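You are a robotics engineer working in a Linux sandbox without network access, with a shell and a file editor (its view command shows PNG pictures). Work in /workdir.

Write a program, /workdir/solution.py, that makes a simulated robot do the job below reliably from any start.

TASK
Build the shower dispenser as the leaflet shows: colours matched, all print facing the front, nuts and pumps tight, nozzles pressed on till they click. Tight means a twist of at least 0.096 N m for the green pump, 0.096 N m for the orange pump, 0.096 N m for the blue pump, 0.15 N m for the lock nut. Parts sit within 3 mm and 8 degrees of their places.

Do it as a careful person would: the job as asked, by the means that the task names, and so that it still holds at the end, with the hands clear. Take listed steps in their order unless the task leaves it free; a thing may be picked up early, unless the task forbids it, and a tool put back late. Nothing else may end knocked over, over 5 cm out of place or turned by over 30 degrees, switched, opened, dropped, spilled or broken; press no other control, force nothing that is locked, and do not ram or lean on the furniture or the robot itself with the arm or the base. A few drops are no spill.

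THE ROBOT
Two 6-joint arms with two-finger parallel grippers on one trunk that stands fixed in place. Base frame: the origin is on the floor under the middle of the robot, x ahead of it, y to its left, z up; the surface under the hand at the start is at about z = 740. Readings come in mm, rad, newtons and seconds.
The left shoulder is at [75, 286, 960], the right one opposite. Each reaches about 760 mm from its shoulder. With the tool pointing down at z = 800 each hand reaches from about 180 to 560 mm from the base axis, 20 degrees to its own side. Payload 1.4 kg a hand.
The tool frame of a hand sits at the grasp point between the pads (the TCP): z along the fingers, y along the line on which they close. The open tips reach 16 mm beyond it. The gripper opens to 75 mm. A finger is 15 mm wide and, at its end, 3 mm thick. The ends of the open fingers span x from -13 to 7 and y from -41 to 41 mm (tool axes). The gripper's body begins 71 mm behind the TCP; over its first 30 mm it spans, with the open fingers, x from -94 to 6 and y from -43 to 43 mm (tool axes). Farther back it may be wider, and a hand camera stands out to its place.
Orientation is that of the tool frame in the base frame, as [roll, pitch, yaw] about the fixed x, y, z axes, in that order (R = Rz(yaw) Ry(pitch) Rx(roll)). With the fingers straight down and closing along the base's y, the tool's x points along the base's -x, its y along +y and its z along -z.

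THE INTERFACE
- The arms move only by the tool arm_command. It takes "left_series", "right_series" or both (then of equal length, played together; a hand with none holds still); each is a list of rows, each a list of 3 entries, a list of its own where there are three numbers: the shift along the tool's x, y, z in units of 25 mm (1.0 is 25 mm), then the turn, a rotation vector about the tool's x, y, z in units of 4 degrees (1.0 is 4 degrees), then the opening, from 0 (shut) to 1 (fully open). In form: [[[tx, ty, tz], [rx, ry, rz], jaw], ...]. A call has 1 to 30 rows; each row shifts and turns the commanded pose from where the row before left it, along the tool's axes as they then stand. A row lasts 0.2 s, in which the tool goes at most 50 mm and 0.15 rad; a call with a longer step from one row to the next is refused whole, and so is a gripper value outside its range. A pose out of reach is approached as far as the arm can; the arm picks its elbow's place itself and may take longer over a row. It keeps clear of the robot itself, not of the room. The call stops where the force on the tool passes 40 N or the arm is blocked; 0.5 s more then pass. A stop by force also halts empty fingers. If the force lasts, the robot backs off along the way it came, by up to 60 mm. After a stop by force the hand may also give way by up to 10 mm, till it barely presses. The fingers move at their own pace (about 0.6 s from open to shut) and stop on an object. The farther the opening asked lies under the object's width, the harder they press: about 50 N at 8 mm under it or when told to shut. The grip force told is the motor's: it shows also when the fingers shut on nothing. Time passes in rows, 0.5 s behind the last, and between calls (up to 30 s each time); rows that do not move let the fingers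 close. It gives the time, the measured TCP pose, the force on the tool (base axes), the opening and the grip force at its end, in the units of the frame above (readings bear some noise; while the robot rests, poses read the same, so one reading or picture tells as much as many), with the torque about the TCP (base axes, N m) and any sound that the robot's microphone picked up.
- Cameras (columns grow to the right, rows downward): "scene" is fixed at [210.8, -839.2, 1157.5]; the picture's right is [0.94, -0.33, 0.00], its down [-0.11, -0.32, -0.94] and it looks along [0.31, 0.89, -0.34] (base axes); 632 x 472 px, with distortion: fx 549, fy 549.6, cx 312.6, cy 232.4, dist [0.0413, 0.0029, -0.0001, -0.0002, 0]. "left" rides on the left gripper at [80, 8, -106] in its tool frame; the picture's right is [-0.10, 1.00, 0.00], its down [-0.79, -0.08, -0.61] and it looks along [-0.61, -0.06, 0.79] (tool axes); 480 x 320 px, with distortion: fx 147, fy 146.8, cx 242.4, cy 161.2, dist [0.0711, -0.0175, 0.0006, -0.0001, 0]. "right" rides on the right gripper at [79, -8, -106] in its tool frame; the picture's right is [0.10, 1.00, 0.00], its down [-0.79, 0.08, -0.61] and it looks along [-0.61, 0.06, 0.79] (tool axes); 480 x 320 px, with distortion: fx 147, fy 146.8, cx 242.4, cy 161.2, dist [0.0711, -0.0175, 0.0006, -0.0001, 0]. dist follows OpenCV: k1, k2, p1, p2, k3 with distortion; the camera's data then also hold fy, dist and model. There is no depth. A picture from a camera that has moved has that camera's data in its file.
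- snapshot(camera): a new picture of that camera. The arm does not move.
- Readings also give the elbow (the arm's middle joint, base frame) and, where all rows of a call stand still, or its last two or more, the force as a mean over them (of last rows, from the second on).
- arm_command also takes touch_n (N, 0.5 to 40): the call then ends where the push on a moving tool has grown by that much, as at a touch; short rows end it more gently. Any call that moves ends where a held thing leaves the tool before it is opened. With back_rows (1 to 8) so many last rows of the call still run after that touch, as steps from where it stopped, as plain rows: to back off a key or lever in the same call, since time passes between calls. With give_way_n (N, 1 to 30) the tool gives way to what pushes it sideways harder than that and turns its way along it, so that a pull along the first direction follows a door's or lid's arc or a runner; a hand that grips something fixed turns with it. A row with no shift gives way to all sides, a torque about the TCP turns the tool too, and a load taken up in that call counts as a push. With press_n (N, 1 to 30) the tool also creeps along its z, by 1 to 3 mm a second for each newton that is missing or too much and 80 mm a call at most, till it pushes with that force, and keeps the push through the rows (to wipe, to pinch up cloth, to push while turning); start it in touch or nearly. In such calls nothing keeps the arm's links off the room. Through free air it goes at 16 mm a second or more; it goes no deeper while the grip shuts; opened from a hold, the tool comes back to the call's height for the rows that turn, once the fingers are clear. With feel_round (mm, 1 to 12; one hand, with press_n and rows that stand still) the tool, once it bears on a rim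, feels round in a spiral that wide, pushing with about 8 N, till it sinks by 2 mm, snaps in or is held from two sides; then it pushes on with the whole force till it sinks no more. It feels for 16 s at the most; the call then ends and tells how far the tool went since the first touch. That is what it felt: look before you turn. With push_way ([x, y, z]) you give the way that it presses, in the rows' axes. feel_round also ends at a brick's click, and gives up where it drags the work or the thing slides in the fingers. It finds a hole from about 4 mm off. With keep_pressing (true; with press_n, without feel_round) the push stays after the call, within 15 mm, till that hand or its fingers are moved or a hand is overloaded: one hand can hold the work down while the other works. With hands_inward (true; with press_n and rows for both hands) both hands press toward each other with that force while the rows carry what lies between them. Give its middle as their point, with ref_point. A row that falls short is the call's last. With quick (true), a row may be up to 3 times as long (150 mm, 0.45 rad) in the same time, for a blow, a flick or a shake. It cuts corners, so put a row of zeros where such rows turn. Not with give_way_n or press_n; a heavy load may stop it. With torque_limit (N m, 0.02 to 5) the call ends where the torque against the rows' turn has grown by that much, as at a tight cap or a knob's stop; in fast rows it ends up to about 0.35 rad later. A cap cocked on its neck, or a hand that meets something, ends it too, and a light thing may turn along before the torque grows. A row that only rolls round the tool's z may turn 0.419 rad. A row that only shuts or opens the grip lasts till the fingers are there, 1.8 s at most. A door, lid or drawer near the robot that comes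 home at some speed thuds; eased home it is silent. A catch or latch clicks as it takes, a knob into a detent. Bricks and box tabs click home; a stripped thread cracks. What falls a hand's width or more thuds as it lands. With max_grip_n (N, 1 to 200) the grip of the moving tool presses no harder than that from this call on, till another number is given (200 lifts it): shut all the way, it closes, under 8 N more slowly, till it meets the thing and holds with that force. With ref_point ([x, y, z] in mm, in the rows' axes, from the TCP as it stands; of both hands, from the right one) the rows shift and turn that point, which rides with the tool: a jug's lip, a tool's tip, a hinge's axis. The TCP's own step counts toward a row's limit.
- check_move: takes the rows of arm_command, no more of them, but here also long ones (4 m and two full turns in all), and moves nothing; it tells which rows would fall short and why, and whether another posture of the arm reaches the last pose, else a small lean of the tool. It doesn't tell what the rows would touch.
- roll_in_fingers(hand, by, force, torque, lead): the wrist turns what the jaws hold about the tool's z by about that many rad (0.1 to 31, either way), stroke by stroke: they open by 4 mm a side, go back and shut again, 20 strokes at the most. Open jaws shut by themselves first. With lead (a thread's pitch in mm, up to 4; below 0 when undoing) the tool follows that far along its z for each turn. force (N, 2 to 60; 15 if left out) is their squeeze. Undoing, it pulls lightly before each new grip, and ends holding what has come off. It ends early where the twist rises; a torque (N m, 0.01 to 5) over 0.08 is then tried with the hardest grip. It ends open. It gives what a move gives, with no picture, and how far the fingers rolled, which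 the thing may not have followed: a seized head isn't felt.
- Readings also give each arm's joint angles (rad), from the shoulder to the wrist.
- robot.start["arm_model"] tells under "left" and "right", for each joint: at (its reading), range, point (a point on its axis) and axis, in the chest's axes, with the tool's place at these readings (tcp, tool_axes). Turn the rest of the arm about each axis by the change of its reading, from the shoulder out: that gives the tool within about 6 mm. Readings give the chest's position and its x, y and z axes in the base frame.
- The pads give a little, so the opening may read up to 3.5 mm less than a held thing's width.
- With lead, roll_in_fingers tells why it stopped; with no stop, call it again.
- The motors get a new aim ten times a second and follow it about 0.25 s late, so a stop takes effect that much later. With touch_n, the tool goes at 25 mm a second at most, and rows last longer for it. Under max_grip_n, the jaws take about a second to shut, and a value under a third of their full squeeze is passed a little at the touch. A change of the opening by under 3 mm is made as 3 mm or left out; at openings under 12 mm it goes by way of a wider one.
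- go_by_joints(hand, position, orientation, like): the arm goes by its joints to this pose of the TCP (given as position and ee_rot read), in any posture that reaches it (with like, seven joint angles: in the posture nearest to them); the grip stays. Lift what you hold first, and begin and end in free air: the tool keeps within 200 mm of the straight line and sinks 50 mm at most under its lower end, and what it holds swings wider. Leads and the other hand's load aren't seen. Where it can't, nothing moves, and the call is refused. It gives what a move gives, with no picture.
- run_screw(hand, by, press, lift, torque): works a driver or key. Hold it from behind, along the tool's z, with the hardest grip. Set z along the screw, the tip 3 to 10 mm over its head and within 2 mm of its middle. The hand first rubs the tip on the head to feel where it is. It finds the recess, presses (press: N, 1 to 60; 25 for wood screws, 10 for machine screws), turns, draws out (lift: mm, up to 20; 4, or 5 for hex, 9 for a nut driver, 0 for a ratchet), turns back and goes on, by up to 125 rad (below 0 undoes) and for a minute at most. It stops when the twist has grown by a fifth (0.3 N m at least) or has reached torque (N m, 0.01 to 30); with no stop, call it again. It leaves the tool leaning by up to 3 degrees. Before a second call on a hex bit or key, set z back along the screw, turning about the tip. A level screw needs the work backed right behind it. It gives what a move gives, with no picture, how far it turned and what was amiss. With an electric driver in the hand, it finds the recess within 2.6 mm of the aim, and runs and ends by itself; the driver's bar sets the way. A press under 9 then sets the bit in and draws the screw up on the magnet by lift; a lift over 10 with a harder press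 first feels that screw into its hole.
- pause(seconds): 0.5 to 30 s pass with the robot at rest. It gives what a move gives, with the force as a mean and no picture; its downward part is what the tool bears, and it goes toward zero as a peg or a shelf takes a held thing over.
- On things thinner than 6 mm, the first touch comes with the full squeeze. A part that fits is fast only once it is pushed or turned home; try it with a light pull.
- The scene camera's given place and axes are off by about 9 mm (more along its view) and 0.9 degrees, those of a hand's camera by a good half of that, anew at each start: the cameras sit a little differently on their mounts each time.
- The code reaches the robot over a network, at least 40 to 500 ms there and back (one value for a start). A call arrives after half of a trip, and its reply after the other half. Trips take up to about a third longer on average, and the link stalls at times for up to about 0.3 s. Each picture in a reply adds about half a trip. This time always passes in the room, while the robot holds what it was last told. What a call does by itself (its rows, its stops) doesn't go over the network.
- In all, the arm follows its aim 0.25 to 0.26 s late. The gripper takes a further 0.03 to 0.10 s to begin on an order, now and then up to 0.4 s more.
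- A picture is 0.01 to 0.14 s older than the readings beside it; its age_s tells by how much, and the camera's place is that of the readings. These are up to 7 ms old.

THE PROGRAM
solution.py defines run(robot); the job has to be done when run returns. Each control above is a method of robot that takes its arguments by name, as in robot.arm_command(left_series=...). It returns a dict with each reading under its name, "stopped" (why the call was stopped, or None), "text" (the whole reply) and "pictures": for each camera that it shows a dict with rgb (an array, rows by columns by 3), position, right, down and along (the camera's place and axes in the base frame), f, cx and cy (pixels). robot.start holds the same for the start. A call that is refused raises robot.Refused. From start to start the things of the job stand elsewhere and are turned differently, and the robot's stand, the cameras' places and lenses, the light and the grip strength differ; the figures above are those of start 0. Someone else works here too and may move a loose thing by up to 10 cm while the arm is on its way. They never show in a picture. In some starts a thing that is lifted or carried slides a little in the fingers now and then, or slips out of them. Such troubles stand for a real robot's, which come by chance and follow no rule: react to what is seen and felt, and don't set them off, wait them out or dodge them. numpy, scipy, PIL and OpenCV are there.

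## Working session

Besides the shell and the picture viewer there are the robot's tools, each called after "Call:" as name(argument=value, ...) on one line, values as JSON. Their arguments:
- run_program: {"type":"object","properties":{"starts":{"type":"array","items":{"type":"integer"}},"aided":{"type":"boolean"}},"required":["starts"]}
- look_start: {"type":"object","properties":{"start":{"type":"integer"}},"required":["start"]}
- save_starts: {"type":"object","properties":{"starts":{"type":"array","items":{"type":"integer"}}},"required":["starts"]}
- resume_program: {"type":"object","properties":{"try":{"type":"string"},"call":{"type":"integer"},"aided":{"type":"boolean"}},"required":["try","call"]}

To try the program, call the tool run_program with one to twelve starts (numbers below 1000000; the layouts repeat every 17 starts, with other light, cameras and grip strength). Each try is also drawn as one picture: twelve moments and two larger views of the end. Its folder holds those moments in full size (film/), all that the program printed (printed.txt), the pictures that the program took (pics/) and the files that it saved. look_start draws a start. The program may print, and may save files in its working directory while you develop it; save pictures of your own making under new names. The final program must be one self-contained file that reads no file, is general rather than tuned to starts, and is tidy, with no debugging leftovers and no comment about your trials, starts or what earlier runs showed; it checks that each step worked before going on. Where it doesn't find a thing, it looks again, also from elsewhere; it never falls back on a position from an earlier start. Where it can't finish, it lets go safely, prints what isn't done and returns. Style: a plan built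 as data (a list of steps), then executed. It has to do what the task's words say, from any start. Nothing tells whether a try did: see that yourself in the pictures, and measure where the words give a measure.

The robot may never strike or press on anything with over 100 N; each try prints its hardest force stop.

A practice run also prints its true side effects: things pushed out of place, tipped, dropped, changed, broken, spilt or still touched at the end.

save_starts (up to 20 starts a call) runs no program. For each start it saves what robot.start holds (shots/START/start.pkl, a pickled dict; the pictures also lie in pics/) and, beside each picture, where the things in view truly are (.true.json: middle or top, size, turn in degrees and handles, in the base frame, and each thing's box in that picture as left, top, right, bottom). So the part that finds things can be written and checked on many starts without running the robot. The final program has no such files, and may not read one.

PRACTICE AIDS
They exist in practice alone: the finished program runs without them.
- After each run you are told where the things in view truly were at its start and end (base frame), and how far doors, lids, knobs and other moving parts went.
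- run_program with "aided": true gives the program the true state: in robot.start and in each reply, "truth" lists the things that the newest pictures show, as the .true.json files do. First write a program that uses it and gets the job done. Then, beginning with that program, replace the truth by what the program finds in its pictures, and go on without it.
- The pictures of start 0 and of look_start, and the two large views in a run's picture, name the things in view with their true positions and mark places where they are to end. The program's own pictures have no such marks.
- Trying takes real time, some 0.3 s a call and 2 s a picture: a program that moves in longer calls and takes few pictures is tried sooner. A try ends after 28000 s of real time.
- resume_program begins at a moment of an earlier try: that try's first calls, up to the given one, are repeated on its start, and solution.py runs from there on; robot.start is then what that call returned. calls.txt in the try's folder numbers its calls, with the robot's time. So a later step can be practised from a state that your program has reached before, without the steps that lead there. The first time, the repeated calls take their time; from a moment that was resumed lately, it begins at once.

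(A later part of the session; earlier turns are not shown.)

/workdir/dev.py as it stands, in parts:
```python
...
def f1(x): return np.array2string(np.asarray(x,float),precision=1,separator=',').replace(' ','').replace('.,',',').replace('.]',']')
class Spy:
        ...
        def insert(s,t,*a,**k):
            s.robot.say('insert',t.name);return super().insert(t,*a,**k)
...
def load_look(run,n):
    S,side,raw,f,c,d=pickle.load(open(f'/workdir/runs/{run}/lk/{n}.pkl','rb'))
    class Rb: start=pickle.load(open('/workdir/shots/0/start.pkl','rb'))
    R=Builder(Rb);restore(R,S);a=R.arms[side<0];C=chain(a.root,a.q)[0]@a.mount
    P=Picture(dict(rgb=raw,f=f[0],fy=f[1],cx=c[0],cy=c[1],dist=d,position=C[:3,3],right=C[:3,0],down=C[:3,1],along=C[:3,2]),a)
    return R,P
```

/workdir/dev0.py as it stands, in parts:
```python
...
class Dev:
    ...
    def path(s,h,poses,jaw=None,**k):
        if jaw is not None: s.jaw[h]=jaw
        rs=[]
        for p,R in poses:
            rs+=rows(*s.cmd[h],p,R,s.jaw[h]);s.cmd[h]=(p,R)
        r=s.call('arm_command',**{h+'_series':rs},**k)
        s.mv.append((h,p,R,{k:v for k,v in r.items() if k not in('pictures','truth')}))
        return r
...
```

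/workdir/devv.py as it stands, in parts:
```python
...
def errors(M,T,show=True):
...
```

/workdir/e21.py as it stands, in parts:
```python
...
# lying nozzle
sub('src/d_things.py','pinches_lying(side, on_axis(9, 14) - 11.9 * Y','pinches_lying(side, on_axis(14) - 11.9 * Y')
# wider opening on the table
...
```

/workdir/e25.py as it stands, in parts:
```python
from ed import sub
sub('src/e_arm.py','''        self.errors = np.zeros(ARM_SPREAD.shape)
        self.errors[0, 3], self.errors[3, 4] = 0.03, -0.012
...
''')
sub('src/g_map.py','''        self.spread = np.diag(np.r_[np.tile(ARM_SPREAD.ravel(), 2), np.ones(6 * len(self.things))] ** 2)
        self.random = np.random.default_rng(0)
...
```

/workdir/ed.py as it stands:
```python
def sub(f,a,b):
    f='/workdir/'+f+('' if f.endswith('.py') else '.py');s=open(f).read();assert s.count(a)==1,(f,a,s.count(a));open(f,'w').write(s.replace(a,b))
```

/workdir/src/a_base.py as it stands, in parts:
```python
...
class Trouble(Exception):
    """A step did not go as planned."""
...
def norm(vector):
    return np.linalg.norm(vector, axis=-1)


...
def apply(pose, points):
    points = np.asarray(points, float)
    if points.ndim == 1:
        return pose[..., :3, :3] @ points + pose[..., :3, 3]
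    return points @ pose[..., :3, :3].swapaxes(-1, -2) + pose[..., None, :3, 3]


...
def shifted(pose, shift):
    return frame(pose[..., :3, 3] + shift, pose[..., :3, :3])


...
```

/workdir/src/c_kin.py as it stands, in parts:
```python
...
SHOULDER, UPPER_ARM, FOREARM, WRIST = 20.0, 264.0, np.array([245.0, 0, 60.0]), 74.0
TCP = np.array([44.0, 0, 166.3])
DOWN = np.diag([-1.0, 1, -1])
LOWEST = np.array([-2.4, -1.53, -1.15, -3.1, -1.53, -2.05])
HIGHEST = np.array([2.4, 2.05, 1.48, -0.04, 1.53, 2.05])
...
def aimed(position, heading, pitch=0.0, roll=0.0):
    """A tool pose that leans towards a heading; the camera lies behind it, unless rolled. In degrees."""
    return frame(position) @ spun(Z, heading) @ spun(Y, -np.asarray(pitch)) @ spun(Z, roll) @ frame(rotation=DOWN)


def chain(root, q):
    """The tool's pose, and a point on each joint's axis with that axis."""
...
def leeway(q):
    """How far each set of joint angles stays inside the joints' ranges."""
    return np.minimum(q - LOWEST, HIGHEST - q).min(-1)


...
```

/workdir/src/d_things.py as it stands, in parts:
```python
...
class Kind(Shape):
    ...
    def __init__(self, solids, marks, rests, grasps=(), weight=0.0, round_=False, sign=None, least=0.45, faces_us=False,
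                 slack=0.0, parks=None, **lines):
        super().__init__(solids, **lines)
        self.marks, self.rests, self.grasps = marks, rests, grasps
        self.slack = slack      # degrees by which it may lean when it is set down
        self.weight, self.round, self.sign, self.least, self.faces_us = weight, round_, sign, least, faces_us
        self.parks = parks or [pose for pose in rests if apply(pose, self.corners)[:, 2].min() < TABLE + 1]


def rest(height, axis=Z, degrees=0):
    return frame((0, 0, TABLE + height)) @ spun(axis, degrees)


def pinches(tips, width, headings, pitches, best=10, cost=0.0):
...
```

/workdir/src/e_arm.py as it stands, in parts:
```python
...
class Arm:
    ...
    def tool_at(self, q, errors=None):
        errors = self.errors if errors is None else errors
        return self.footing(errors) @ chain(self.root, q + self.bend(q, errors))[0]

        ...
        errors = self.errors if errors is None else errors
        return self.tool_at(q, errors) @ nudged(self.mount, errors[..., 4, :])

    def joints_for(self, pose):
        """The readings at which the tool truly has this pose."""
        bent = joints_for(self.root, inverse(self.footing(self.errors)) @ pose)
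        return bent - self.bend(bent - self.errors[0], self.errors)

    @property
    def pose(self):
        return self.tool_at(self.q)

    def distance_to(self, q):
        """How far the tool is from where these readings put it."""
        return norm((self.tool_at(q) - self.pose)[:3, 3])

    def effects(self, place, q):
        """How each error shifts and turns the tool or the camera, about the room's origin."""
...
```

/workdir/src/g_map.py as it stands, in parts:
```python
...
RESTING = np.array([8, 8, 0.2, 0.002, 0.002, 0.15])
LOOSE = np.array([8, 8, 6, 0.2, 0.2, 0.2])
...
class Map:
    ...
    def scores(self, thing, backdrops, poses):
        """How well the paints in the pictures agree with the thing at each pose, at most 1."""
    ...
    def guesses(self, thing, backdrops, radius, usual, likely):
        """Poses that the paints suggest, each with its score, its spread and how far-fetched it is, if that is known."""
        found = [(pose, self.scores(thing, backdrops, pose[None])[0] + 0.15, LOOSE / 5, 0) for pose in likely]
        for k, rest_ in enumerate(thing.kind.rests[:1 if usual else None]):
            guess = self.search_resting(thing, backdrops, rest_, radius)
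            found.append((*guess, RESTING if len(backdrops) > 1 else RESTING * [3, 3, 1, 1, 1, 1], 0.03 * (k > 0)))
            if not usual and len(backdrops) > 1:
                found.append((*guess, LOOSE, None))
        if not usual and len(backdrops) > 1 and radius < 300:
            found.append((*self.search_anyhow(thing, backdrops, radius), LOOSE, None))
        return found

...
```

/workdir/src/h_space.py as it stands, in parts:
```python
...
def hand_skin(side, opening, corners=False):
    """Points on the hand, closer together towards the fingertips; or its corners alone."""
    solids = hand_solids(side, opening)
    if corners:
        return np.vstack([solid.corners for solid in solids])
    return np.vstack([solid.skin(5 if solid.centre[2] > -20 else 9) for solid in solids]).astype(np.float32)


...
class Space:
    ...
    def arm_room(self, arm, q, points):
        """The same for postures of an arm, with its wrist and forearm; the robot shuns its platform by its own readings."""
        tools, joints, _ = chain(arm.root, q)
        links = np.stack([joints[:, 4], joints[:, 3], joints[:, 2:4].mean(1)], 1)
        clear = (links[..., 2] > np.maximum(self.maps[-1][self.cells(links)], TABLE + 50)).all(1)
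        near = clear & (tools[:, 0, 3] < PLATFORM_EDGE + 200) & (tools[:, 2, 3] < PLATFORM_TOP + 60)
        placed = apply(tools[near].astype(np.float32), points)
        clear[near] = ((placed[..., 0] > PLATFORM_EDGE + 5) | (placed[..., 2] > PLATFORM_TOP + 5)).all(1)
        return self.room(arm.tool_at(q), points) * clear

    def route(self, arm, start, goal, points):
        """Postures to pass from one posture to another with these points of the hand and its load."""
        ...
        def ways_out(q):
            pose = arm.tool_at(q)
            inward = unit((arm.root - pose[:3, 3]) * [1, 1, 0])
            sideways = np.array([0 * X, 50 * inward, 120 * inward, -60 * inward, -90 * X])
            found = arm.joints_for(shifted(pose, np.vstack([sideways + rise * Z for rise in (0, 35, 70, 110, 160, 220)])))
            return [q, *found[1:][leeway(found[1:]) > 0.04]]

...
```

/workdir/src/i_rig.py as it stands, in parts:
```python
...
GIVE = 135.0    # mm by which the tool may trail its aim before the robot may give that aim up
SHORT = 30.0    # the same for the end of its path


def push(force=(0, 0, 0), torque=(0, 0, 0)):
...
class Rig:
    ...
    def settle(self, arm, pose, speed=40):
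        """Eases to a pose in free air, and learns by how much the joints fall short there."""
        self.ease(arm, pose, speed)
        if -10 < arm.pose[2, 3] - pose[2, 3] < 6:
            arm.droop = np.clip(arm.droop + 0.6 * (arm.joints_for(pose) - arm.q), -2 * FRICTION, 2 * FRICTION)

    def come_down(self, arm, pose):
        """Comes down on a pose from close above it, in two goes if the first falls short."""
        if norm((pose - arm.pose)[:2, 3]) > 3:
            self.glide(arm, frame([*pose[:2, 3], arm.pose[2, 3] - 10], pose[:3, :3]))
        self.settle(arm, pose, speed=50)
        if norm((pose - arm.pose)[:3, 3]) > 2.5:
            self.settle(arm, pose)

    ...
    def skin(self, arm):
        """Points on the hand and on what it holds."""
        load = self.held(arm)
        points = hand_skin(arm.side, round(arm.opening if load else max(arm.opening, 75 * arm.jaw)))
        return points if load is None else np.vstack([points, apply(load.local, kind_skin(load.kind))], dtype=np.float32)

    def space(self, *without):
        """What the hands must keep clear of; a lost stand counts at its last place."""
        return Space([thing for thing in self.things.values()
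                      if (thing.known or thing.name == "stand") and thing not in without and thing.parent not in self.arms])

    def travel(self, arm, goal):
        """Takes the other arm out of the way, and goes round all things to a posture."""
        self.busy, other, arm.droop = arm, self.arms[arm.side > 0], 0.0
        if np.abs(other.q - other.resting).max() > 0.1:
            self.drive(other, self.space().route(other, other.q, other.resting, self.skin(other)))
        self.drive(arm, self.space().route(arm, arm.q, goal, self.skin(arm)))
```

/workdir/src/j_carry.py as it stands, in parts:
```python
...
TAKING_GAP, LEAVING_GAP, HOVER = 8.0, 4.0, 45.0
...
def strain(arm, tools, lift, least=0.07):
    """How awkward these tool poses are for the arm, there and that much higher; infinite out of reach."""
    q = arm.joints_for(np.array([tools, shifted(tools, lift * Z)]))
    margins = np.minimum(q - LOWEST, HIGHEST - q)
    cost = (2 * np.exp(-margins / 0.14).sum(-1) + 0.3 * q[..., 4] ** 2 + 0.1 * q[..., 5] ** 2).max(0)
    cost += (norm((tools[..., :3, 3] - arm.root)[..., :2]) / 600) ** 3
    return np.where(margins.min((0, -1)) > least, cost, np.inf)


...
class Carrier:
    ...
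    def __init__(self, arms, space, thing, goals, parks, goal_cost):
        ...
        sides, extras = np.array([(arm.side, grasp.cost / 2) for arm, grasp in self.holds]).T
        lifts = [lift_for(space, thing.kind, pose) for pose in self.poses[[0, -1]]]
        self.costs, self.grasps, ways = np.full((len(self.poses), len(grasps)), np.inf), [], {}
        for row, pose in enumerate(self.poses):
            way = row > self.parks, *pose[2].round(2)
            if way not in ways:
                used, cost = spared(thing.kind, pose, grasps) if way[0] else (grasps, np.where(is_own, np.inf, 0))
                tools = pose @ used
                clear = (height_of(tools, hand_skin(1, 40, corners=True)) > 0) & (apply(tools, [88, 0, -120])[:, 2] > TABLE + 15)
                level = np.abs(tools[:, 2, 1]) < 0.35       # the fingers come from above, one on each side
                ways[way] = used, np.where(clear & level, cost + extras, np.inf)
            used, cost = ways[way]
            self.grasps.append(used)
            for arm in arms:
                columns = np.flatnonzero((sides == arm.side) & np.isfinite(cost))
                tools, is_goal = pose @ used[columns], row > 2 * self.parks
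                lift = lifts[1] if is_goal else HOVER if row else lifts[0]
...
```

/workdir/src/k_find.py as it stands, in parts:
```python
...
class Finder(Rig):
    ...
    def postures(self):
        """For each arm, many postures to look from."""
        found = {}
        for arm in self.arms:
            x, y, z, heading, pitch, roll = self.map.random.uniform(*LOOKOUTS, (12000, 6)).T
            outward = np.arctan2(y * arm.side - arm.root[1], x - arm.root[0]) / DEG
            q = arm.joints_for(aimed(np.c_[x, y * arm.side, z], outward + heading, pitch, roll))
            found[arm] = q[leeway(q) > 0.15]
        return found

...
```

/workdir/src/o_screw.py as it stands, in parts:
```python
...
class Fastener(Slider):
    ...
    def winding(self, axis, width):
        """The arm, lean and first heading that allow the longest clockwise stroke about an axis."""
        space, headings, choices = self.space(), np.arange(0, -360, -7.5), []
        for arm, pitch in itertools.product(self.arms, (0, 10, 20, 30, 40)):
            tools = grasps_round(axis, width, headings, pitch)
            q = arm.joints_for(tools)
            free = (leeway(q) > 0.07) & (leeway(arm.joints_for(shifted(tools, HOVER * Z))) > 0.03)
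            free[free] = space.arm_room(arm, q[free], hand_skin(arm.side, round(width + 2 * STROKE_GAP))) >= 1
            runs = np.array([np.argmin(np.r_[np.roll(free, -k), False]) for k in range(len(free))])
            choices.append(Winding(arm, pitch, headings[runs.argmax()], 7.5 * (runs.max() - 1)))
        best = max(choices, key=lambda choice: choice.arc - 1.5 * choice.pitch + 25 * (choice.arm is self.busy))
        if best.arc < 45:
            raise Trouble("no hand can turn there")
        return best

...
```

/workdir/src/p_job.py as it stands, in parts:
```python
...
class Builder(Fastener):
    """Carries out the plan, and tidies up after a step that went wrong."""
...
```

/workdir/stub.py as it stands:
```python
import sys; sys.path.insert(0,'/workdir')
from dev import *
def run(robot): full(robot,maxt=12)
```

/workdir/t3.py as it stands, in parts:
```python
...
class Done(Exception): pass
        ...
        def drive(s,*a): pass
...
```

Call:
run_program(starts=[1067], aided=true)

```text
start 1067: the program ran to its end; ended at 44 s after 25 calls; force stops 0; side effects: none; picture: runs/032_start1067/film.png
truly, at the start (base frame, mm): dispenser stand middle [469.0, -44.0, 806.0], turned 90.0 degrees; green flask middle [404.0, 150.0, 805.0], turned -48.0 degrees; green nameplate middle [300.0, 105.0, 758.0], turned -90.0 degrees; orange flask middle [232.0, 195.0, 805.0], turned 136.0 degrees; orange nameplate middle [300.0, 255.0, 758.0], turned -90.0 degrees; blue flask middle [335.0, -192.0, 805.0], turned -111.0 degrees; blue nameplate middle [300.0, 180.0, 758.0], turned -90.0 degrees; lock bar middle [225.0, -100.0, 753.0], turned -90.0 degrees; green pump middle [455.0, -425.0, 817.0], turned -90.0 degrees; green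 nozzle middle [345.0, -365.0, 749.0], turned -62.0 degrees; orange pump middle [455.0, -315.0, 817.0], turned -90.0 degrees; orange nozzle middle [256.0, -459.0, 749.0], turned -94.0 degrees; blue pump middle [455.0, -370.0, 817.0], turned -90.0 degrees; blue nozzle middle [394.0, -259.0, 749.0], turned -57.0 degrees; lock nut middle [292.0, -312.0, 748.0], turned 132.0 degrees; lock nut middle [229.0, -271.0, 748.0], turned -122.0 degrees
truly, at the end (base frame, mm): dispenser stand middle [469.0, -44.0, 806.0], turned 90.0 degrees; green flask middle [404.0, 150.0, 805.0], turned -48.0 degrees; green nameplate middle [300.0, 105.0, 758.0], turned -90.0 degrees; orange flask middle [232.0, 195.0, 805.0], turned 136.0 degrees; orange nameplate middle [300.0, 255.0, 758.0], turned -90.0 degrees; blue flask middle [335.0, -192.0, 805.0], turned -111.0 degrees; blue nameplate middle [300.0, 180.0, 758.0], turned -90.0 degrees; lock bar middle [225.0, -100.0, 753.0], turned -90.0 degrees; green pump middle [455.0, -425.0, 817.0], turned -90.0 degrees; green nozzle middle [345.0, -365.0, 749.0], turned -62.0 degrees; orange pump middle [455.0, -315.0, 817.0], turned -90.0 degrees; orange nozzle middle [256.0, -459.0, 749.0], turned -94.0 degrees; blue pump middle [455.0, -370.0, 817.0], turned -90.0 degrees; blue nozzle middle [394.0, -259.0, 749.0], turned -57.0 degrees; lock nut middle [292.0, -312.0, 748.0], turned 132.0 degrees; lock nut middle [229.0, -271.0, 748.0], turned -122.0 degrees
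(34, 25, -5, -55, 2, 0) q [34.1,24.9,-5,-55,1.9,-0.7] aim-q [0,0.6,-0.5,-0.3,0.3,0.5] [-2.8,-2.5,-1.1,-0,-0,-0.1] [34.1,24.8,0,85.2,34.8,88,0.7] []
(35, 45, -45, -25, 12, 40) q [35,44.5,-43.6,-25.6,12,39.9] aim-q [0.1,1,-1.9,1,0.3,0.4] [-4.8,-2.5,-2.2,-0,-0.1,-0.1] [35,44.5,0,46.5,64.4,78,-39.9] []
(35, 52, -56, -15, 12, 81) q [34.9,51.1,-54.5,-16,12.1,81] aim-q [0.1,1.5,-2,1.3,-0.1,0.4] [-6.1,-3.9,-2,0.1,-0,-0.1] [35,51.1,0,35.5,74,77.9,-80.9] []
(35, 53, -57, -10, 12, 81) q [35.1,53.5,-58.8,-13.9,11.8,81.2] aim-q [0.1,0,1.3,4.2,-0.1,-0] [-5.7,-4.4,-2.8,0.2,-0.3,-0.1] [35,53.1,0,32,75.7,78.1,-81.2] []
(35, 53, -58, -7.5, 12, 81) q [35.1,53.2,-59.2,-14.2,12,80.7] aim-q [-0.2,-0.7,1.6,7,0.3,-0] [4.7,2.8,0.1,0.3,-0.4,0] [35.1,53.1,0,31,75.7,78,-80.7] []
(35, 53, -58, -4, 12, 81) q [34.9,53.8,-59.6,-14.4,12.3,81.2] aim-q [0,-1.3,2.1,10.7,-0.3,0.1] [1.7,2.3,-1.2,0.5,-0.6,0] [34.9,53.7,0,30.6,75.5,77.7,-81.2] []
(35, 56, -58.8, -4, 12, 81) q [35.2,55.8,-57.8,-13.9,11.9,80.8] aim-q [-0.1,0.8,-0.5,10.2,-0.1,-0.1] [4.1,2.3,-0.9,0.4,-0.5,0] [35.2,55.7,0,32.4,75.9,78.1,-80.8] []
(35, 56, -58.8, -4, 12, 81) q [35,56.2,-58.5,-15.2,12.1,81.2] aim-q [-0.1,0.3,-0.7,11.5,0.1,0.1] [2.7,2.9,-0.2,0.5,-0.7,0] [34.9,56.5,0,30.9,75.1,77.9,-81.1] []
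(34, 25, -5, -55, 2, 0) q [34.1,25.4,-5.4,-54.9,2.1,-0] aim-q [-0.2,-0.9,0.8,-0.4,-0.3,-0.3] [4.4,3.2,0.7,0,0,0.1] [34.1,25.3,0,84.7,35,87.9,0.1] []
(35, 56, -58.8, -4, 12, 81) q [34.9,55.6,-58.1,-14.4,11.9,81] aim-q [0.2,0.9,-1.2,10.7,0.3,0.3] [-8.5,-4.8,-5.6,0.5,-0.7,-0.1] [34.9,55.4,0,32.5,75.3,78.1,-81] []
(34, 25, -5, -55, 2, 0) q [33.9,25.2,-5.3,-55.1,2.1,-0] aim-q [-0.1,-0.8,0.7,-0.3,-0.3,-0.3] [4.2,2.9,0.4,0,0.1,0] [33.9,25.2,0,84.8,34.9,87.9,0] []
```

```bash
cd /workdir && cat > solution.py <<'EOF'
import sys; sys.path.insert(0,'/workdir')
from dev import *
def run(robot):
    R=Builder(Spy(robot))
    for a in R.arms: R.drive(a,[a.resting])
    for a in R.arms[::-1]:
      out=[]
      for goal in [(20,23,-11,-2,4,-22),(20,23,-11,-2,12,81),(20,35,-35,-2,12,81),(20,45,-58,-2,12,81),(20,45,-58,-2,12,40),(20,45,-58,-2,12,0),(20,45,-58,-2,0,0),(20,45,-58,-2,0,81),(20,45,-58,-2,25,81),(20,45,-58,-2,-15,81),(20,45,-58,-2,-12,-81),(20,10,-30,-2,0,0),(20,10,0,-2,0,0),(20,10,20,-2,0,0)]:
        g=np.array(goal)*DEG
        try: R.drive(a,[g])
        except Trouble as e: print(e)
        out.append(f'{goal[1:3]+goal[4:]}:{a.q[3]/DEG:.1f}')
      print(a.name,*out);R.drive(a,[a.resting])
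EOF
```

```text
(no output)
```

Call:
run_program(starts=[1067,1061,1054], aided=true)

```text
start 1067: the program ran to its end; ended at 110 s after 60 calls; force stops 0; side effects: none; picture: runs/033_start1067/film.png
truly, at the start (base frame, mm): dispenser stand middle [469.0, -44.0, 806.0], turned 90.0 degrees; green flask middle [404.0, 150.0, 805.0], turned -48.0 degrees; green nameplate middle [300.0, 105.0, 758.0], turned -90.0 degrees; orange flask middle [232.0, 195.0, 805.0], turned 136.0 degrees; orange nameplate middle [300.0, 255.0, 758.0], turned -90.0 degrees; blue flask middle [335.0, -192.0, 805.0], turned -111.0 degrees; blue nameplate middle [300.0, 180.0, 758.0], turned -90.0 degrees; lock bar middle [225.0, -100.0, 753.0], turned -90.0 degrees; green pump middle [455.0, -425.0, 817.0], turned -90.0 degrees; green nozzle middle [345.0, -365.0, 749.0], turned -62.0 degrees; orange pump middle [455.0, -315.0, 817.0], turned -90.0 degrees; orange nozzle middle [256.0, -459.0, 749.0], turned -94.0 degrees; blue pump middle [455.0, -370.0, 817.0], turned -90.0 degrees; blue nozzle middle [394.0, -259.0, 749.0], turned -57.0 degrees; lock nut middle [292.0, -312.0, 748.0], turned 132.0 degrees; lock nut middle [229.0, -271.0, 748.0], turned -122.0 degrees
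truly, at the end (base frame, mm): dispenser stand middle [469.0, -44.0, 806.0], turned 90.0 degrees; green flask middle [404.0, 150.0, 805.0], turned -48.0 degrees; green nameplate middle [300.0, 105.0, 758.0], turned -90.0 degrees; orange flask middle [232.0, 195.0, 805.0], turned 136.0 degrees; orange nameplate middle [300.0, 255.0, 758.0], turned -90.0 degrees; blue flask middle [335.0, -192.0, 805.0], turned -111.0 degrees; blue nameplate middle [300.0, 180.0, 758.0], turned -90.0 degrees; lock bar middle [225.0, -100.0, 753.0], turned -90.0 degrees; green pump middle [455.0, -425.0, 817.0], turned -90.0 degrees; green nozzle middle [345.0, -365.0, 749.0], turned -62.0 degrees; orange pump middle [455.0, -315.0, 817.0], turned -90.0 degrees; orange nozzle middle [256.0, -459.0, 749.0], turned -94.0 degrees; blue pump middle [455.0, -370.0, 817.0], turned -90.0 degrees; blue nozzle middle [394.0, -259.0, 749.0], turned -57.0 degrees; lock nut middle [292.0, -312.0, 748.0], turned 132.0 degrees; lock nut middle [229.0, -271.0, 748.0], turned -122.0 degrees
right (23, -11, 4, -22):-5.7 (23, -11, 12, 81):-5.7 (35, -35, 12, 81):-7.6 (45, -58, 12, 81):-12.6 (45, -58, 12, 40):-13.2 (45, -58, 12, 0):-12.4 (45, -58, 0, 0):-12.5 (45, -58, 0, 81):-13.1 (45, -58, 25, 81):-12.8 (45, -58, -15, 81):-12.3 (45, -58, -12, -81):-12.8 (10, -30, 0, 0):-4.8 (10, 0, 0, 0):-4.5 (10, 20, 0, 0):-4.2
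left (23, -11, 4, -22):-4.3 (23, -11, 12, 81):-4.4 (35, -35, 12, 81):-6.1 (45, -58, 12, 81):-10.4 (45, -58, 12, 40):-10.0 (45, -58, 12, 0):-9.2 (45, -58, 0, 0):-9.9 (45, -58, 0, 81):-9.3 (45, -58, 25, 81):-10.3 (45, -58, -15, 81):-9.2 (45, -58, -12, -81):-9.6 (10, -30, 0, 0):-3.8 (10, 0, 0, 0):-3.4 (10, 20, 0, 0):-3.4

start 1061: the program ran to its end; ended at 99 s after 54 calls; force stops 0; side effects: none; picture: runs/033_start1061/film.png
truly, at the start (base frame, mm): dispenser stand middle [442.0, -193.0, 806.0], turned 160.0 degrees; green flask middle [413.0, -30.0, 805.0], turned 80.0 degrees; green nameplate middle [350.0, 55.0, 758.0], turned -90.0 degrees; orange flask middle [347.0, -24.0, 805.0], turned -88.0 degrees; orange nameplate middle [350.0, 205.0, 758.0], turned -90.0 degrees; blue flask middle [282.0, 288.0, 805.0], turned -174.0 degrees; blue nameplate middle [350.0, 130.0, 758.0], turned -90.0 degrees; lock bar middle [275.0, -150.0, 753.0], turned -90.0 degrees; green pump middle [505.0, -475.0, 817.0], turned -90.0 degrees; green nozzle middle [450.0, -310.0, 749.0], turned -70.0 degrees; orange pump middle [505.0, -365.0, 817.0], turned -90.0 degrees; orange nozzle middle [331.0, -504.0, 749.0], turned 42.0 degrees; blue pump middle [505.0, -420.0, 817.0], turned -90.0 degrees; blue nozzle middle [382.0, -335.0, 749.0], turned -62.0 degrees; lock nut middle [261.0, -327.0, 748.0], turned -75.0 degrees; lock nut middle [215.0, -363.0, 748.0], turned -71.0 degrees
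truly, at the end (base frame, mm): dispenser stand middle [442.0, -193.0, 806.0], turned 160.0 degrees; green flask middle [413.0, -30.0, 805.0], turned 80.0 degrees; green nameplate middle [350.0, 55.0, 758.0], turned -90.0 degrees; orange flask middle [347.0, -24.0, 805.0], turned -88.0 degrees; orange nameplate middle [350.0, 205.0, 758.0], turned -90.0 degrees; blue flask middle [282.0, 288.0, 805.0], turned -174.0 degrees; blue nameplate middle [350.0, 130.0, 758.0], turned -90.0 degrees; lock bar middle [275.0, -150.0, 753.0], turned -90.0 degrees; green pump middle [505.0, -475.0, 817.0], turned -90.0 degrees; green nozzle middle [450.0, -310.0, 749.0], turned -70.0 degrees; orange pump middle [505.0, -365.0, 817.0], turned -90.0 degrees; orange nozzle middle [331.0, -504.0, 749.0], turned 42.0 degrees; blue pump middle [505.0, -420.0, 817.0], turned -90.0 degrees; blue nozzle middle [382.0, -335.0, 749.0], turned -62.0 degrees; lock nut middle [261.0, -327.0, 748.0], turned -75.0 degrees; lock nut middle [215.0, -363.0, 748.0], turned -71.0 degrees
right (23, -11, 4, -22):-2.5 (23, -11, 12, 81):-2.2 (35, -35, 12, 81):-2.2 (45, -58, 12, 81):-2.4 (45, -58, 12, 40):-1.9 (45, -58, 12, 0):-2.3 (45, -58, 0, 0):-2.8 (45, -58, 0, 81):-2.7 (45, -58, 25, 81):-2.5 (45, -58, -15, 81):-2.2 (45, -58, -12, -81):-2.3 (10, -30, 0, 0):-2.4 (10, 0, 0, 0):-2.4 (10, 20, 0, 0):-2.3
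left (23, -11, 4, -22):-9.3 (23, -11, 12, 81):-9.7 (35, -35, 12, 81):-12.4 (45, -58, 12, 81):-17.6 (45, -58, 12, 40):-20.7 (45, -58, 12, 0):-19.3 (45, -58, 0, 0):-19.9 (45, -58, 0, 81):-19.3 (45, -58, 25, 81):-20.3 (45, -58, -15, 81):-18.2 (45, -58, -12, -81):-18.5 (10, -30, 0, 0):-7.6 (10, 0, 0, 0):-7.4 (10, 20, 0, 0):-7.3

start 1054: the program ran to its end; ended at 80 s after 34 calls; force stops 0; side effects: none; picture: runs/033_start1054/film.png
truly, at the start (base frame, mm): dispenser stand middle [494.0, -27.0, 806.0], turned 118.0 degrees; green flask middle [272.0, 368.0, 805.0], turned -168.0 degrees; green nameplate middle [400.0, 155.0, 758.0], turned -90.0 degrees; orange flask middle [558.0, 228.0, 805.0], turned 85.0 degrees; orange nameplate middle [400.0, 305.0, 758.0], turned -90.0 degrees; blue flask middle [300.0, 276.0, 805.0], turned 62.0 degrees; blue nameplate middle [400.0, 230.0, 758.0], turned -90.0 degrees; lock bar middle [325.0, -50.0, 753.0], turned -90.0 degrees; green pump middle [555.0, -375.0, 817.0], turned -90.0 degrees; green nozzle middle [463.0, -318.0, 749.0], turned -90.0 degrees; orange pump middle [555.0, -265.0, 817.0], turned -90.0 degrees; orange nozzle middle [473.0, -382.0, 749.0], turned -128.0 degrees; blue pump middle [555.0, -320.0, 817.0], turned -90.0 degrees; blue nozzle middle [485.0, -191.0, 749.0], turned 54.0 degrees; lock nut middle [354.0, -227.0, 748.0], turned -84.0 degrees; lock nut middle [405.0, -246.0, 748.0], turned -120.0 degrees
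truly, at the end (base frame, mm): dispenser stand middle [494.0, -27.0, 806.0], turned 118.0 degrees; green flask middle [272.0, 368.0, 805.0], turned -168.0 degrees; green nameplate middle [400.0, 155.0, 758.0], turned -90.0 degrees; orange nameplate middle [400.0, 305.0, 758.0], turned -90.0 degrees; blue flask middle [300.0, 276.0, 805.0], turned 62.0 degrees; blue nameplate middle [400.0, 230.0, 758.0], turned -90.0 degrees; lock bar middle [325.0, -50.0, 753.0], turned -90.0 degrees; green pump middle [555.0, -375.0, 817.0], turned -90.0 degrees; green nozzle middle [463.0, -318.0, 749.0], turned -90.0 degrees; orange pump middle [555.0, -265.0, 817.0], turned -90.0 degrees; orange nozzle middle [473.0, -382.0, 749.0], turned -128.0 degrees; blue pump middle [555.0, -320.0, 817.0], turned -90.0 degrees; blue nozzle middle [485.0, -191.0, 749.0], turned 54.0 degrees; lock nut middle [354.0, -227.0, 748.0], turned -84.0 degrees; lock nut middle [405.0, -246.0, 748.0], turned -120.0 degrees
right (23, -11, 4, -22):-3.0 (23, -11, 12, 81):-3.1 (35, -35, 12, 81):-4.1 (45, -58, 12, 81):-6.6 (45, -58, 12, 40):-6.5 (45, -58, 12, 0):-6.4 (45, -58, 0, 0):-6.1 (45, -58, 0, 81):-6.2 (45, -58, 25, 81):-7.1 (45, -58, -15, 81):-6.1 (45, -58, -12, -81):-6.1 (10, -30, 0, 0):-2.8 (10, 0, 0, 0):-2.3 (10, 20, 0, 0):-2.2
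left (23, -11, 4, -22):-2.8 (23, -11, 12, 81):-2.4 (35, -35, 12, 81):-2.0 (45, -58, 12, 81):-2.9 (45, -58, 12, 40):-2.2 (45, -58, 12, 0):-1.9 (45, -58, 0, 0):-1.9 (45, -58, 0, 81):-2.6 (45, -58, 25, 81):-1.9 (45, -58, -15, 81):-3.0 (45, -58, -12, -81):-2.6 (10, -30, 0, 0):-2.2 (10, 0, 0, 0):-2.1 (10, 20, 0, 0):-2.1
```

```bash
cd /workdir && cp stub.py solution.py && python3 - <<'EOF'
from dev import *
for run,n,side,ms in (('031_start1067',566,1,[-5.7,-7.6,-12.7,-4.8,-4.5,-4.2]),('031_start1067',566,0,[-4.3,-6.1,-9.7,-3.8,-3.4,-3.4]),('031_start1061',309,0,[-9.5,-12.4,-19.3,-7.6,-7.4,-7.3]),('031_start1054',365,1,[-3,-4.1,-6.4,-2.8,-2.3,-2.2])):
    R,P=load_look(run,n);a=R.arms[side]
    qs=np.array([(20,x,y,m,0,0) for (x,y),m in zip(((23,-11),(35,-35),(45,-58),(10,-30),(10,0),(10,20)),ms)])*DEG
    print(run,side,f1(joints_for(a.root,a.tool_at(qs))[:,3]/DEG),f1(a.errors[0]/DEG),f1(a.errors[3]*[1,1,1,57,57,57]))
EOF
grep -n "leeway\|LOWEST\|HIGHEST" src/*.py | cut -c1-190
```

```text
031_start1067 1 [0.8,1.6,1.2,1,0.8,0.7] [0.2,0.1,0.4,4.9,-0.7,2] [0.5,-7.7,-3.5,-0.1,-1.3,-0]
031_start1067 0 [-0.1,-0.3,2.4,-0.2,-0,-0.3] [-0.2,0.1,-0.1,4,-0.9,-1] [-2.4,8.3,-2.4,0,-0.7,0]
031_start1061 0 [-0.5,-0,-3.8,-0.2,-0.1,-0.3] [0.7,-0.5,-0.1,8.4,-1.3,1.1] [1.8,5,-2.1,0.5,-0.3,0.1]
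031_start1054 1 [-0.1,-0.2,1.9,-0.1,0,-0.1] [-0.1,0.3,-0.2,2.8,-0,-0.7] [-0.4,-2.1,-2.1,0.1,-0.7,-0]
src/c_kin.py:9:LOWEST = np.array([-2.4, -1.53, -1.15, -3.1, -1.53, -2.05])
src/c_kin.py:10:HIGHEST = np.array([2.4, 2.05, 1.48, -0.04, 1.53, 2.05])
src/c_kin.py:51:def leeway(q):
src/c_kin.py:53:    return np.minimum(q - LOWEST, HIGHEST - q).min(-1)
src/h_space.py:89:            return [q, *found[1:][leeway(found[1:]) > 0.04]]
src/i_rig.py:114:        if leeway(path[-1]) < 0:
src/j_carry.py:14:    margins = np.minimum(q - LOWEST, HIGHEST - q)
src/k_find.py:68:            found[arm] = q[leeway(q) > 0.15]
src/l_hands.py:161:        poses = poses[:np.argmin(np.r_[leeway(arm.joints_for(poses)) > 0, False])]
src/o_screw.py:40:            free = (leeway(q) > 0.07) & (leeway(arm.joints_for(shifted(tools, HOVER * Z))) > 0.03)
```

```bash
cd /workdir && python3 - <<'EOF'
from dev import *
rows=pickle.load(open('v/looks.pkl','rb'));out=[]
def segd(p,a,b):
    t=np.clip((p-a)@(b-a)/((b-a)@(b-a)),0,1);return norm(p-a-t[:,None]*(b-a)).min()
prev={}
for r in sorted(rows,key=lambda r:(r[0],r[1])):
    side=r[2];root=np.array([75,286*side,940.]);k=(r[0],side);was=prev.get(k,0);prev[k]=r[5]
    if r[6] or was>16: continue
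    def dist(q):
        tool,pts,_=chain(root,q);sk=apply(tool,hand_skin(side,40,True));gap=np.hypot(np.maximum(sk[:,0]-168,0),np.maximum(sk[:,2]-865,0)).min()
        return round(segd(sk,root-80*Z,root)),round(segd(sk,pts[1],pts[2])),round(segd(sk,pts[2],pts[3])),round(gap)
    d=dist(r[4])
    if d[0]<110 or d[1]<110 or (r[5]>20 and r[0]>'029'and '1059' not in r[0]): out.append((min(d[:2]),d,dist(r[3]),round(r[5]),r[0][-4:],r[1]))
out.sort()
for o in out[:45]: print(*o[1:])
print(len(out),[o[1:] for o in out[45:] if o[3]>16][:14])
EOF
```

```text
(33, 49, 51, 8) (57, 55, 53, 16) 31 1067 119
(35, 50, 51, 7) (59, 52, 52, 23) 31 1067 161
(43, 35, 38, 26) (72, 54, 43, 80) 72 1037 91
(51, 56, 48, 9) (73, 55, 51, 83) 59 1054 73
(65, 60, 45, 12) (64, 49, 49, 99) 72 1044 111
(76, 60, 50, 89) (77, 61, 50, 91) 2 1035 131
(80, 65, 41, 26) (82, 66, 42, 29) 3 1020 73
(73, 80, 49, 0) (72, 80, 49, 0) 1 1035 65
(74, 81, 49, 0) (74, 81, 50, 0) 1 1035 76
(75, 78, 50, 2) (80, 81, 50, 3) 5 1031 261
(76, 79, 54, 0) (76, 80, 54, 0) 1 1061 117
(87, 81, 52, 16) (86, 79, 52, 18) 2 1053 48
(96, 83, 51, 31) (95, 83, 50, 28) 6 1044 350
(101, 84, 55, 38) (104, 88, 55, 42) 6 1061 300
(101, 84, 55, 39) (103, 86, 55, 39) 6 1044 302
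(106, 88, 49, 42) (106, 87, 49, 43) 1 t273 257
(107, 88, 51, 27) (108, 90, 51, 29) 3 1055 215
(97, 89, 54, 18) (94, 87, 54, 16) 3 1055 217
(97, 92, 49, 5) (98, 93, 49, 5) 3 1028 150
(110, 94, 52, 47) (114, 96, 52, 50) 5 1052 394
(110, 94, 52, 47) (114, 97, 52, 51) 6 1052 367
(106, 95, 42, 29) (107, 94, 43, 33) 4 1036 60
(107, 96, 51, 27) (107, 96, 51, 29) 3 1057 98
(116, 98, 55, 45) (117, 99, 55, 47) 3 t273 301
(101, 99, 50, 7) (97, 89, 50, 14) 11 1031 390
(114, 99, 53, 32) (114, 100, 53, 32) 2 rt13 151
(118, 99, 54, 48) (119, 101, 54, 49) 3 t239 35
(112, 100, 46, 31) (114, 102, 46, 33) 5 1052 446
(109, 101, 52, 9) (110, 102, 53, 10) 0 t273 251
(113, 101, 46, 31) (115, 102, 46, 34) 3 1052 423
(115, 101, 53, 31) (117, 103, 53, 32) 1 1033 174
(116, 101, 50, 41) (118, 102, 50, 44) 3 1022 75
(116, 101, 50, 41) (118, 103, 50, 43) 2 1022 125
(119, 102, 44, 56) (118, 101, 44, 57) 2 1068 122
(195, 103, 42, 132) (196, 104, 42, 136) 4 1022 143
(196, 103, 42, 134) (192, 104, 43, 133) 4 1022 343
(196, 103, 42, 134) (192, 106, 43, 134) 7 1022 243
(196, 103, 42, 134) (193, 105, 43, 134) 6 1022 393
(196, 103, 42, 134) (194, 105, 43, 135) 5 1022 293
(196, 103, 42, 134) (194, 106, 43, 136) 7 1022 193
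(105, 104, 54, 14) (106, 104, 54, 15) 3 1039 327
(118, 104, 52, 77) (68, 51, 53, 70) 24 1035 144
(119, 104, 53, 35) (116, 101, 53, 32) 4 rt13 153
(120, 104, 55, 37) (120, 104, 55, 37) 2 1048 180
(192, 104, 43, 134) (196, 106, 43, 139) 6 art0 624
183 [((118, 106, 51, 35), (57, 52, 53, 23), 57, '1055', 201), ((379, 193, 42, 264), (389, 199, 42, 303), 113, '1045', 769), ((454, 217, 38, 274), (478, 227, 44, 295), 39, '1067', 566), ((454, 217, 38, 274), (490, 228, 45, 306), 56, '1067', 692), ((446, 218, 39, 303), (462, 221, 42, 321), 26, '1037', 667), ((452, 218, 39, 271), (477, 227, 44, 296), 39, '1067', 544), ((452, 218, 39, 281), (481, 227, 45, 315), 51, '1067', 663), ((453, 218, 39, 270), (485, 227, 45, 306), 55, '1067', 762), ((447, 221, 41, 296), (462, 227, 45, 316), 32, '1067', 591)]
```

```bash
cd /workdir && cat > e26.py <<'EOF'
from ed import sub
sub('src/c_kin.py','''def leeway(q):
    """How far each set of joint angles stays inside the joints' ranges."""
    return np.minimum(q - LOWEST, HIGHEST - q).min(-1)
''','''def leeway(q):
    """How far each joint angle stays inside its range."""
    return np.minimum(q - LOWEST, HIGHEST - q)
''')
sub('src/e_arm.py','''    @property
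    def pose(self):''','''    def leeway(self, pose):
        """How far each joint stays inside its range at this pose, both by its reading and as it truly stands."""
        return np.minimum(leeway(self.joints_for(pose)), leeway(joints_for(self.root, pose)) + 0.03)

    @property
    def pose(self):''')
sub('src/h_space.py','''            found = arm.joints_for(shifted(pose, np.vstack([sideways + rise * Z for rise in (0, 35, 70, 110, 160, 220)])))
            return [q, *found[1:][leeway(found[1:]) > 0.04]]''','''            poses = shifted(pose, np.vstack([sideways + rise * Z for rise in (0, 35, 70, 110, 160, 220)])[1:])
            return [q, *arm.joints_for(poses[arm.leeway(poses).min(1) > 0.04])]''')
sub('src/h_space.py','''        """The same for postures of an arm, with its wrist and forearm; the robot shuns its platform by its own readings."""''',
'''        """The same for postures of an arm, with its wrist and forearm; the robot shuns itself by its own readings."""''')
sub('src/h_space.py','''        near = clear & (''','''        clear &= norm((apply(tools, CAMERA) - arm.root)[:, :2]) > 92
        near = clear & (''')
sub('src/i_rig.py','if leeway(path[-1]) < 0:','if leeway(path[-1]).min() < 0:')
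sub('src/i_rig.py','''        self.drive(arm, self.space().route(arm, arm.q, goal, self.skin(arm)))
''','''        self.drive(arm, self.space().route(arm, arm.q, goal, self.skin(arm)))
        if arm.distance_to(goal) > OFF_GOAL:
            self.astray = True
            self.drive(arm, self.space().route(arm, arm.q, goal, self.skin(arm)))
''')
sub('src/i_rig.py','''SHORT = 30.0    # the same for the end of its path
''','''SHORT = 30.0    # the same for the end of its path
OFF_GOAL = 14.0     # and for a goal in free air
''')
sub('src/i_rig.py','''        self.settle(arm, pose, speed=50)
''','''        if norm((pose - arm.pose)[:2, 3]) > OFF_GOAL:
            raise Trouble(f"the {arm.name} hand does not get over its place")
        self.settle(arm, pose, speed=50)
''')
sub('src/j_carry.py','''    q = arm.joints_for(np.array([tools, shifted(tools, lift * Z)]))
    margins = np.minimum(q - LOWEST, HIGHEST - q)
''','''    poses = np.array([tools, shifted(tools, lift * Z)])
    q, margins = arm.joints_for(poses), arm.leeway(poses)
''')
sub('src/j_carry.py','apply(tools, [88, 0, -120])','apply(tools, CAMERA)')
sub('src/c_kin.py','''TCP = np.array([44.0, 0, 166.3])
''','''TCP = np.array([44.0, 0, 166.3])        # from the wrist, in the tool's axes
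CAMERA = np.array([88.0, 0, -120])      # the middle of its housing, in the tool's frame
''')
sub('src/k_find.py','''            q = arm.joints_for(aimed(np.c_[x, y * arm.side, z], outward + heading, pitch, roll))
            found[arm] = q[leeway(q) > 0.15]''','''            poses = aimed(np.c_[x, y * arm.side, z], outward + heading, pitch, roll)
            found[arm] = arm.joints_for(poses[arm.leeway(poses).min(1) > 0.15])''')
sub('src/l_hands.py','leeway(arm.joints_for(poses)) > 0','arm.leeway(poses).min(1) > 0')
sub('src/o_screw.py','''            q = arm.joints_for(tools)
            free = (leeway(q) > 0.07) & (leeway(arm.joints_for(shifted(tools, HOVER * Z))) > 0.03)
            free[free] = space.arm_room(arm, q[free], hand_skin''','''            free = (arm.leeway(tools).min(1) > 0.07) & (arm.leeway(shifted(tools, HOVER * Z)).min(1) > 0.03)
            free[free] = space.arm_room(arm, arm.joints_for(tools[free]), hand_skin''')
sub('src/g_map.py','''        found = [(pose, self.scores(thing, backdrops, pose[None])[0] + 0.15, LOOSE / 5, 0) for pose in likely]
''','''        found = [(pose, self.scores(thing, backdrops, pose[None])[0] + 0.15, (RESTING if thing.kind.rests_at(pose) else LOOSE) / 5, 0)
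                 for pose in likely]
        usual |= len(thing.kind.rests) == 1
''')
sub('src/d_things.py','''[:, 2].min() < TABLE + 1]

''','''[:, 2].min() < TABLE + 1]

    def rests_at(self, pose):
        """Whether this pose is one of its ways of resting."""
        return any(norm((pose - rest_)[2] * [60, 60, 60, 1]) < 1 for rest_ in self.rests)

''')
EOF
PYTHONPATH=. python3 e26.py; python3 lg.py 031_start1069 710 800 'ease miss|== state|^ ?grip|rebase' | cut -c1-150 | head -64
```

```text
710 !! arm_command None ['heard: snap']
712  press True soft 3.7 calls 6 [0.6,1.6,-6.4] [-0.2,0.1,0.1] [-2.1,-1.9,16.5]
716  r stand:.83 bpum:.96 true[62.1,7.9,91]y30t0 err[0,0.5,1.4]
716 STEP blue nozzle
716 take blue nozzle right [325.6,-236.7,740.3] head -80 pitch 20 w 21.2
718  r bnoz:.60 true[191.3,-154.4,9]y26t0 err[-17.1,15.4,1.6]
724  r bnoz:.00 true[195.4,-152.4,51]y38t23 err[-19.8,12.4,2.1]
726  r stand:.78 bnoz:.00 true[72.3,15.7,189]y146t23 err[-6.2,-20.8,1.6]
726 insert blue nozzle
728  r stand:.82 bnoz:.52 true[67.3,16.8,177]y147t23 err[-5.3,-20.5,1.5]
730  r stand:.78 bnoz:.00 true[68.3,14.8,171]y147t25 err[-5.6,-20.4,3.1]
732  r stand:.77 bnoz:.49 true[67.3,16.8,177]y147t24 err[-6,-19.4,2.6]
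734  grope 1 at [3.6,2.6,132.5] miss [1.1,0.1,-0] [-0.2,-0.2,0.1]
735  grope 25 at [0.1,1,129.7] miss [0.1,1,-2.8] [-0.1,-0.6,0.1]
736  r stand:.75 bnoz:.00 true[69.3,16.8,161]y148t28 err[-6.3,-18.9,3.2]
736  feel_in True [0,0,0] -4.2
744  press False soft 3.4 calls 8 [5,1.2,-3.3] [0.1,-1,-0.1] [-2.5,-1.5,25.9]
745  r stand:.80 bnoz:.00 true[68.4,21.8,158]y148t30 err[-6.7,-19.2,2.7]
745 TROUBLE blue nozzle the blue nozzle is not on its stem ['attempt', 'click_on']
745 STEP blue nozzle
748  r stand:.79 bnoz:.00 true[70.2,12.8,178]y149t31 err[-6.8,-18.8,3.7]
748 insert blue nozzle
750  r stand:.80 bnoz:.00 true[70.3,14.8,172]y149t31 err[-6.9,-19,3.6]
752  r stand:.79 bnoz:.00 true[69.3,16.8,173]y148t30 err[-6.3,-18.8,2.7]
754  r stand:.76 bnoz:.00 true[69.3,13.8,175]y149t31 err[-6.9,-19.2,3.1]
756  r stand:.80 bnoz:.00 true[68.3,14.8,177]y149t31 err[-6.5,-18.4,3]
758  grope 1 at [1.7,3.5,133] miss [-0.8,1,0.5] [0.3,0.1,-0.1]
759  grope 25 at [-2.8,1.4,133.5] miss [-2.8,1.4,1] [0.5,0.1,0.1]
760  grope 25 at [0.6,1.9,133.6] miss [0.6,1.9,1.1] [0.2,-0.1,-0.2]
760  feel_in False [0,0,0] -0.4
763  r stand:.78 bnoz:.00 true[68.3,17.8,178]y150t32 err[-6.3,-19.6,2.2]
765  r stand:.78 bnoz:.00 true[68.3,14.8,175]y150t32 err[-6.6,-19,2.6]
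767  grope 1 at [2.1,3.4,132.8] miss [-0.4,0.9,0.3] [0.1,-0,-0]
768  grope 25 at [0.6,1.6,134] miss [0.6,1.6,1.5] [0.2,0,-0]
769  grope 25 at [1.8,1.9,134.2] miss [1.8,1.9,1.7] [0.6,0.1,-0.2]
769  feel_in False [0,0,0] 0.2
772  r stand:.80 bnoz:.00 true[69.3,14.8,174]y151t33 err[-6.3,-19.1,2.5]
774  r stand:.79 bnoz:.00 true[69.3,16.8,176]y151t33 err[-6.7,-19.5,2.1]
776  grope 1 at [0.6,5.1,128.8] miss [0.4,0.3,-3.7] [-0.1,0.2,0]
777  r stand:.75 bnoz:.00 true[68.4,19.8,161]y151t33 err[-6.6,-19,2.1]
777  feel_in True [0,1.3,0] -5.2
785  press False soft 3.4 calls 8 [3.9,1.6,-4.5] [0.3,-0.6,0.1] [-3.9,-1.2,26.3]
786  r stand:.77 bnoz:.00 true[67.4,22.8,157]y153t42 err[-7.7,-19.1,2.9]
786 TROUBLE blue nozzle the blue nozzle is not on its stem ['attempt', 'click_on']
786 STEP blue nozzle
787 set_down blue nozzle [311.7,-153.1,740] -90 0
789  r bnoz:.54 true[109.4,-150.9,30]y153t44 err[-6.5,-15.8,15.3]
789 TROUBLE blue nozzle the blue nozzle has swung in the fingers ['attempt', 'empty_hands', 'put_aside', 'set_down', 'set_down', 'correct']
789 STEP blue nozzle
789 set_down blue nozzle [360,-449.8,740] 180 0
791  r bnoz:.53 true[411,-116.2,37]y56t10 err[-25.6,6.8,4.2]
796  r bnoz:.64 true[412,-119.2,9]y56t0 err[-25,6.9,1.5]
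796 take blue nozzle right [359.2,-449.2,740] head -57 pitch 20 w 21.2
798  r bnoz:.55 true[412,-119.2,9]y56t0 err[-23.2,6.8,1.5]
```

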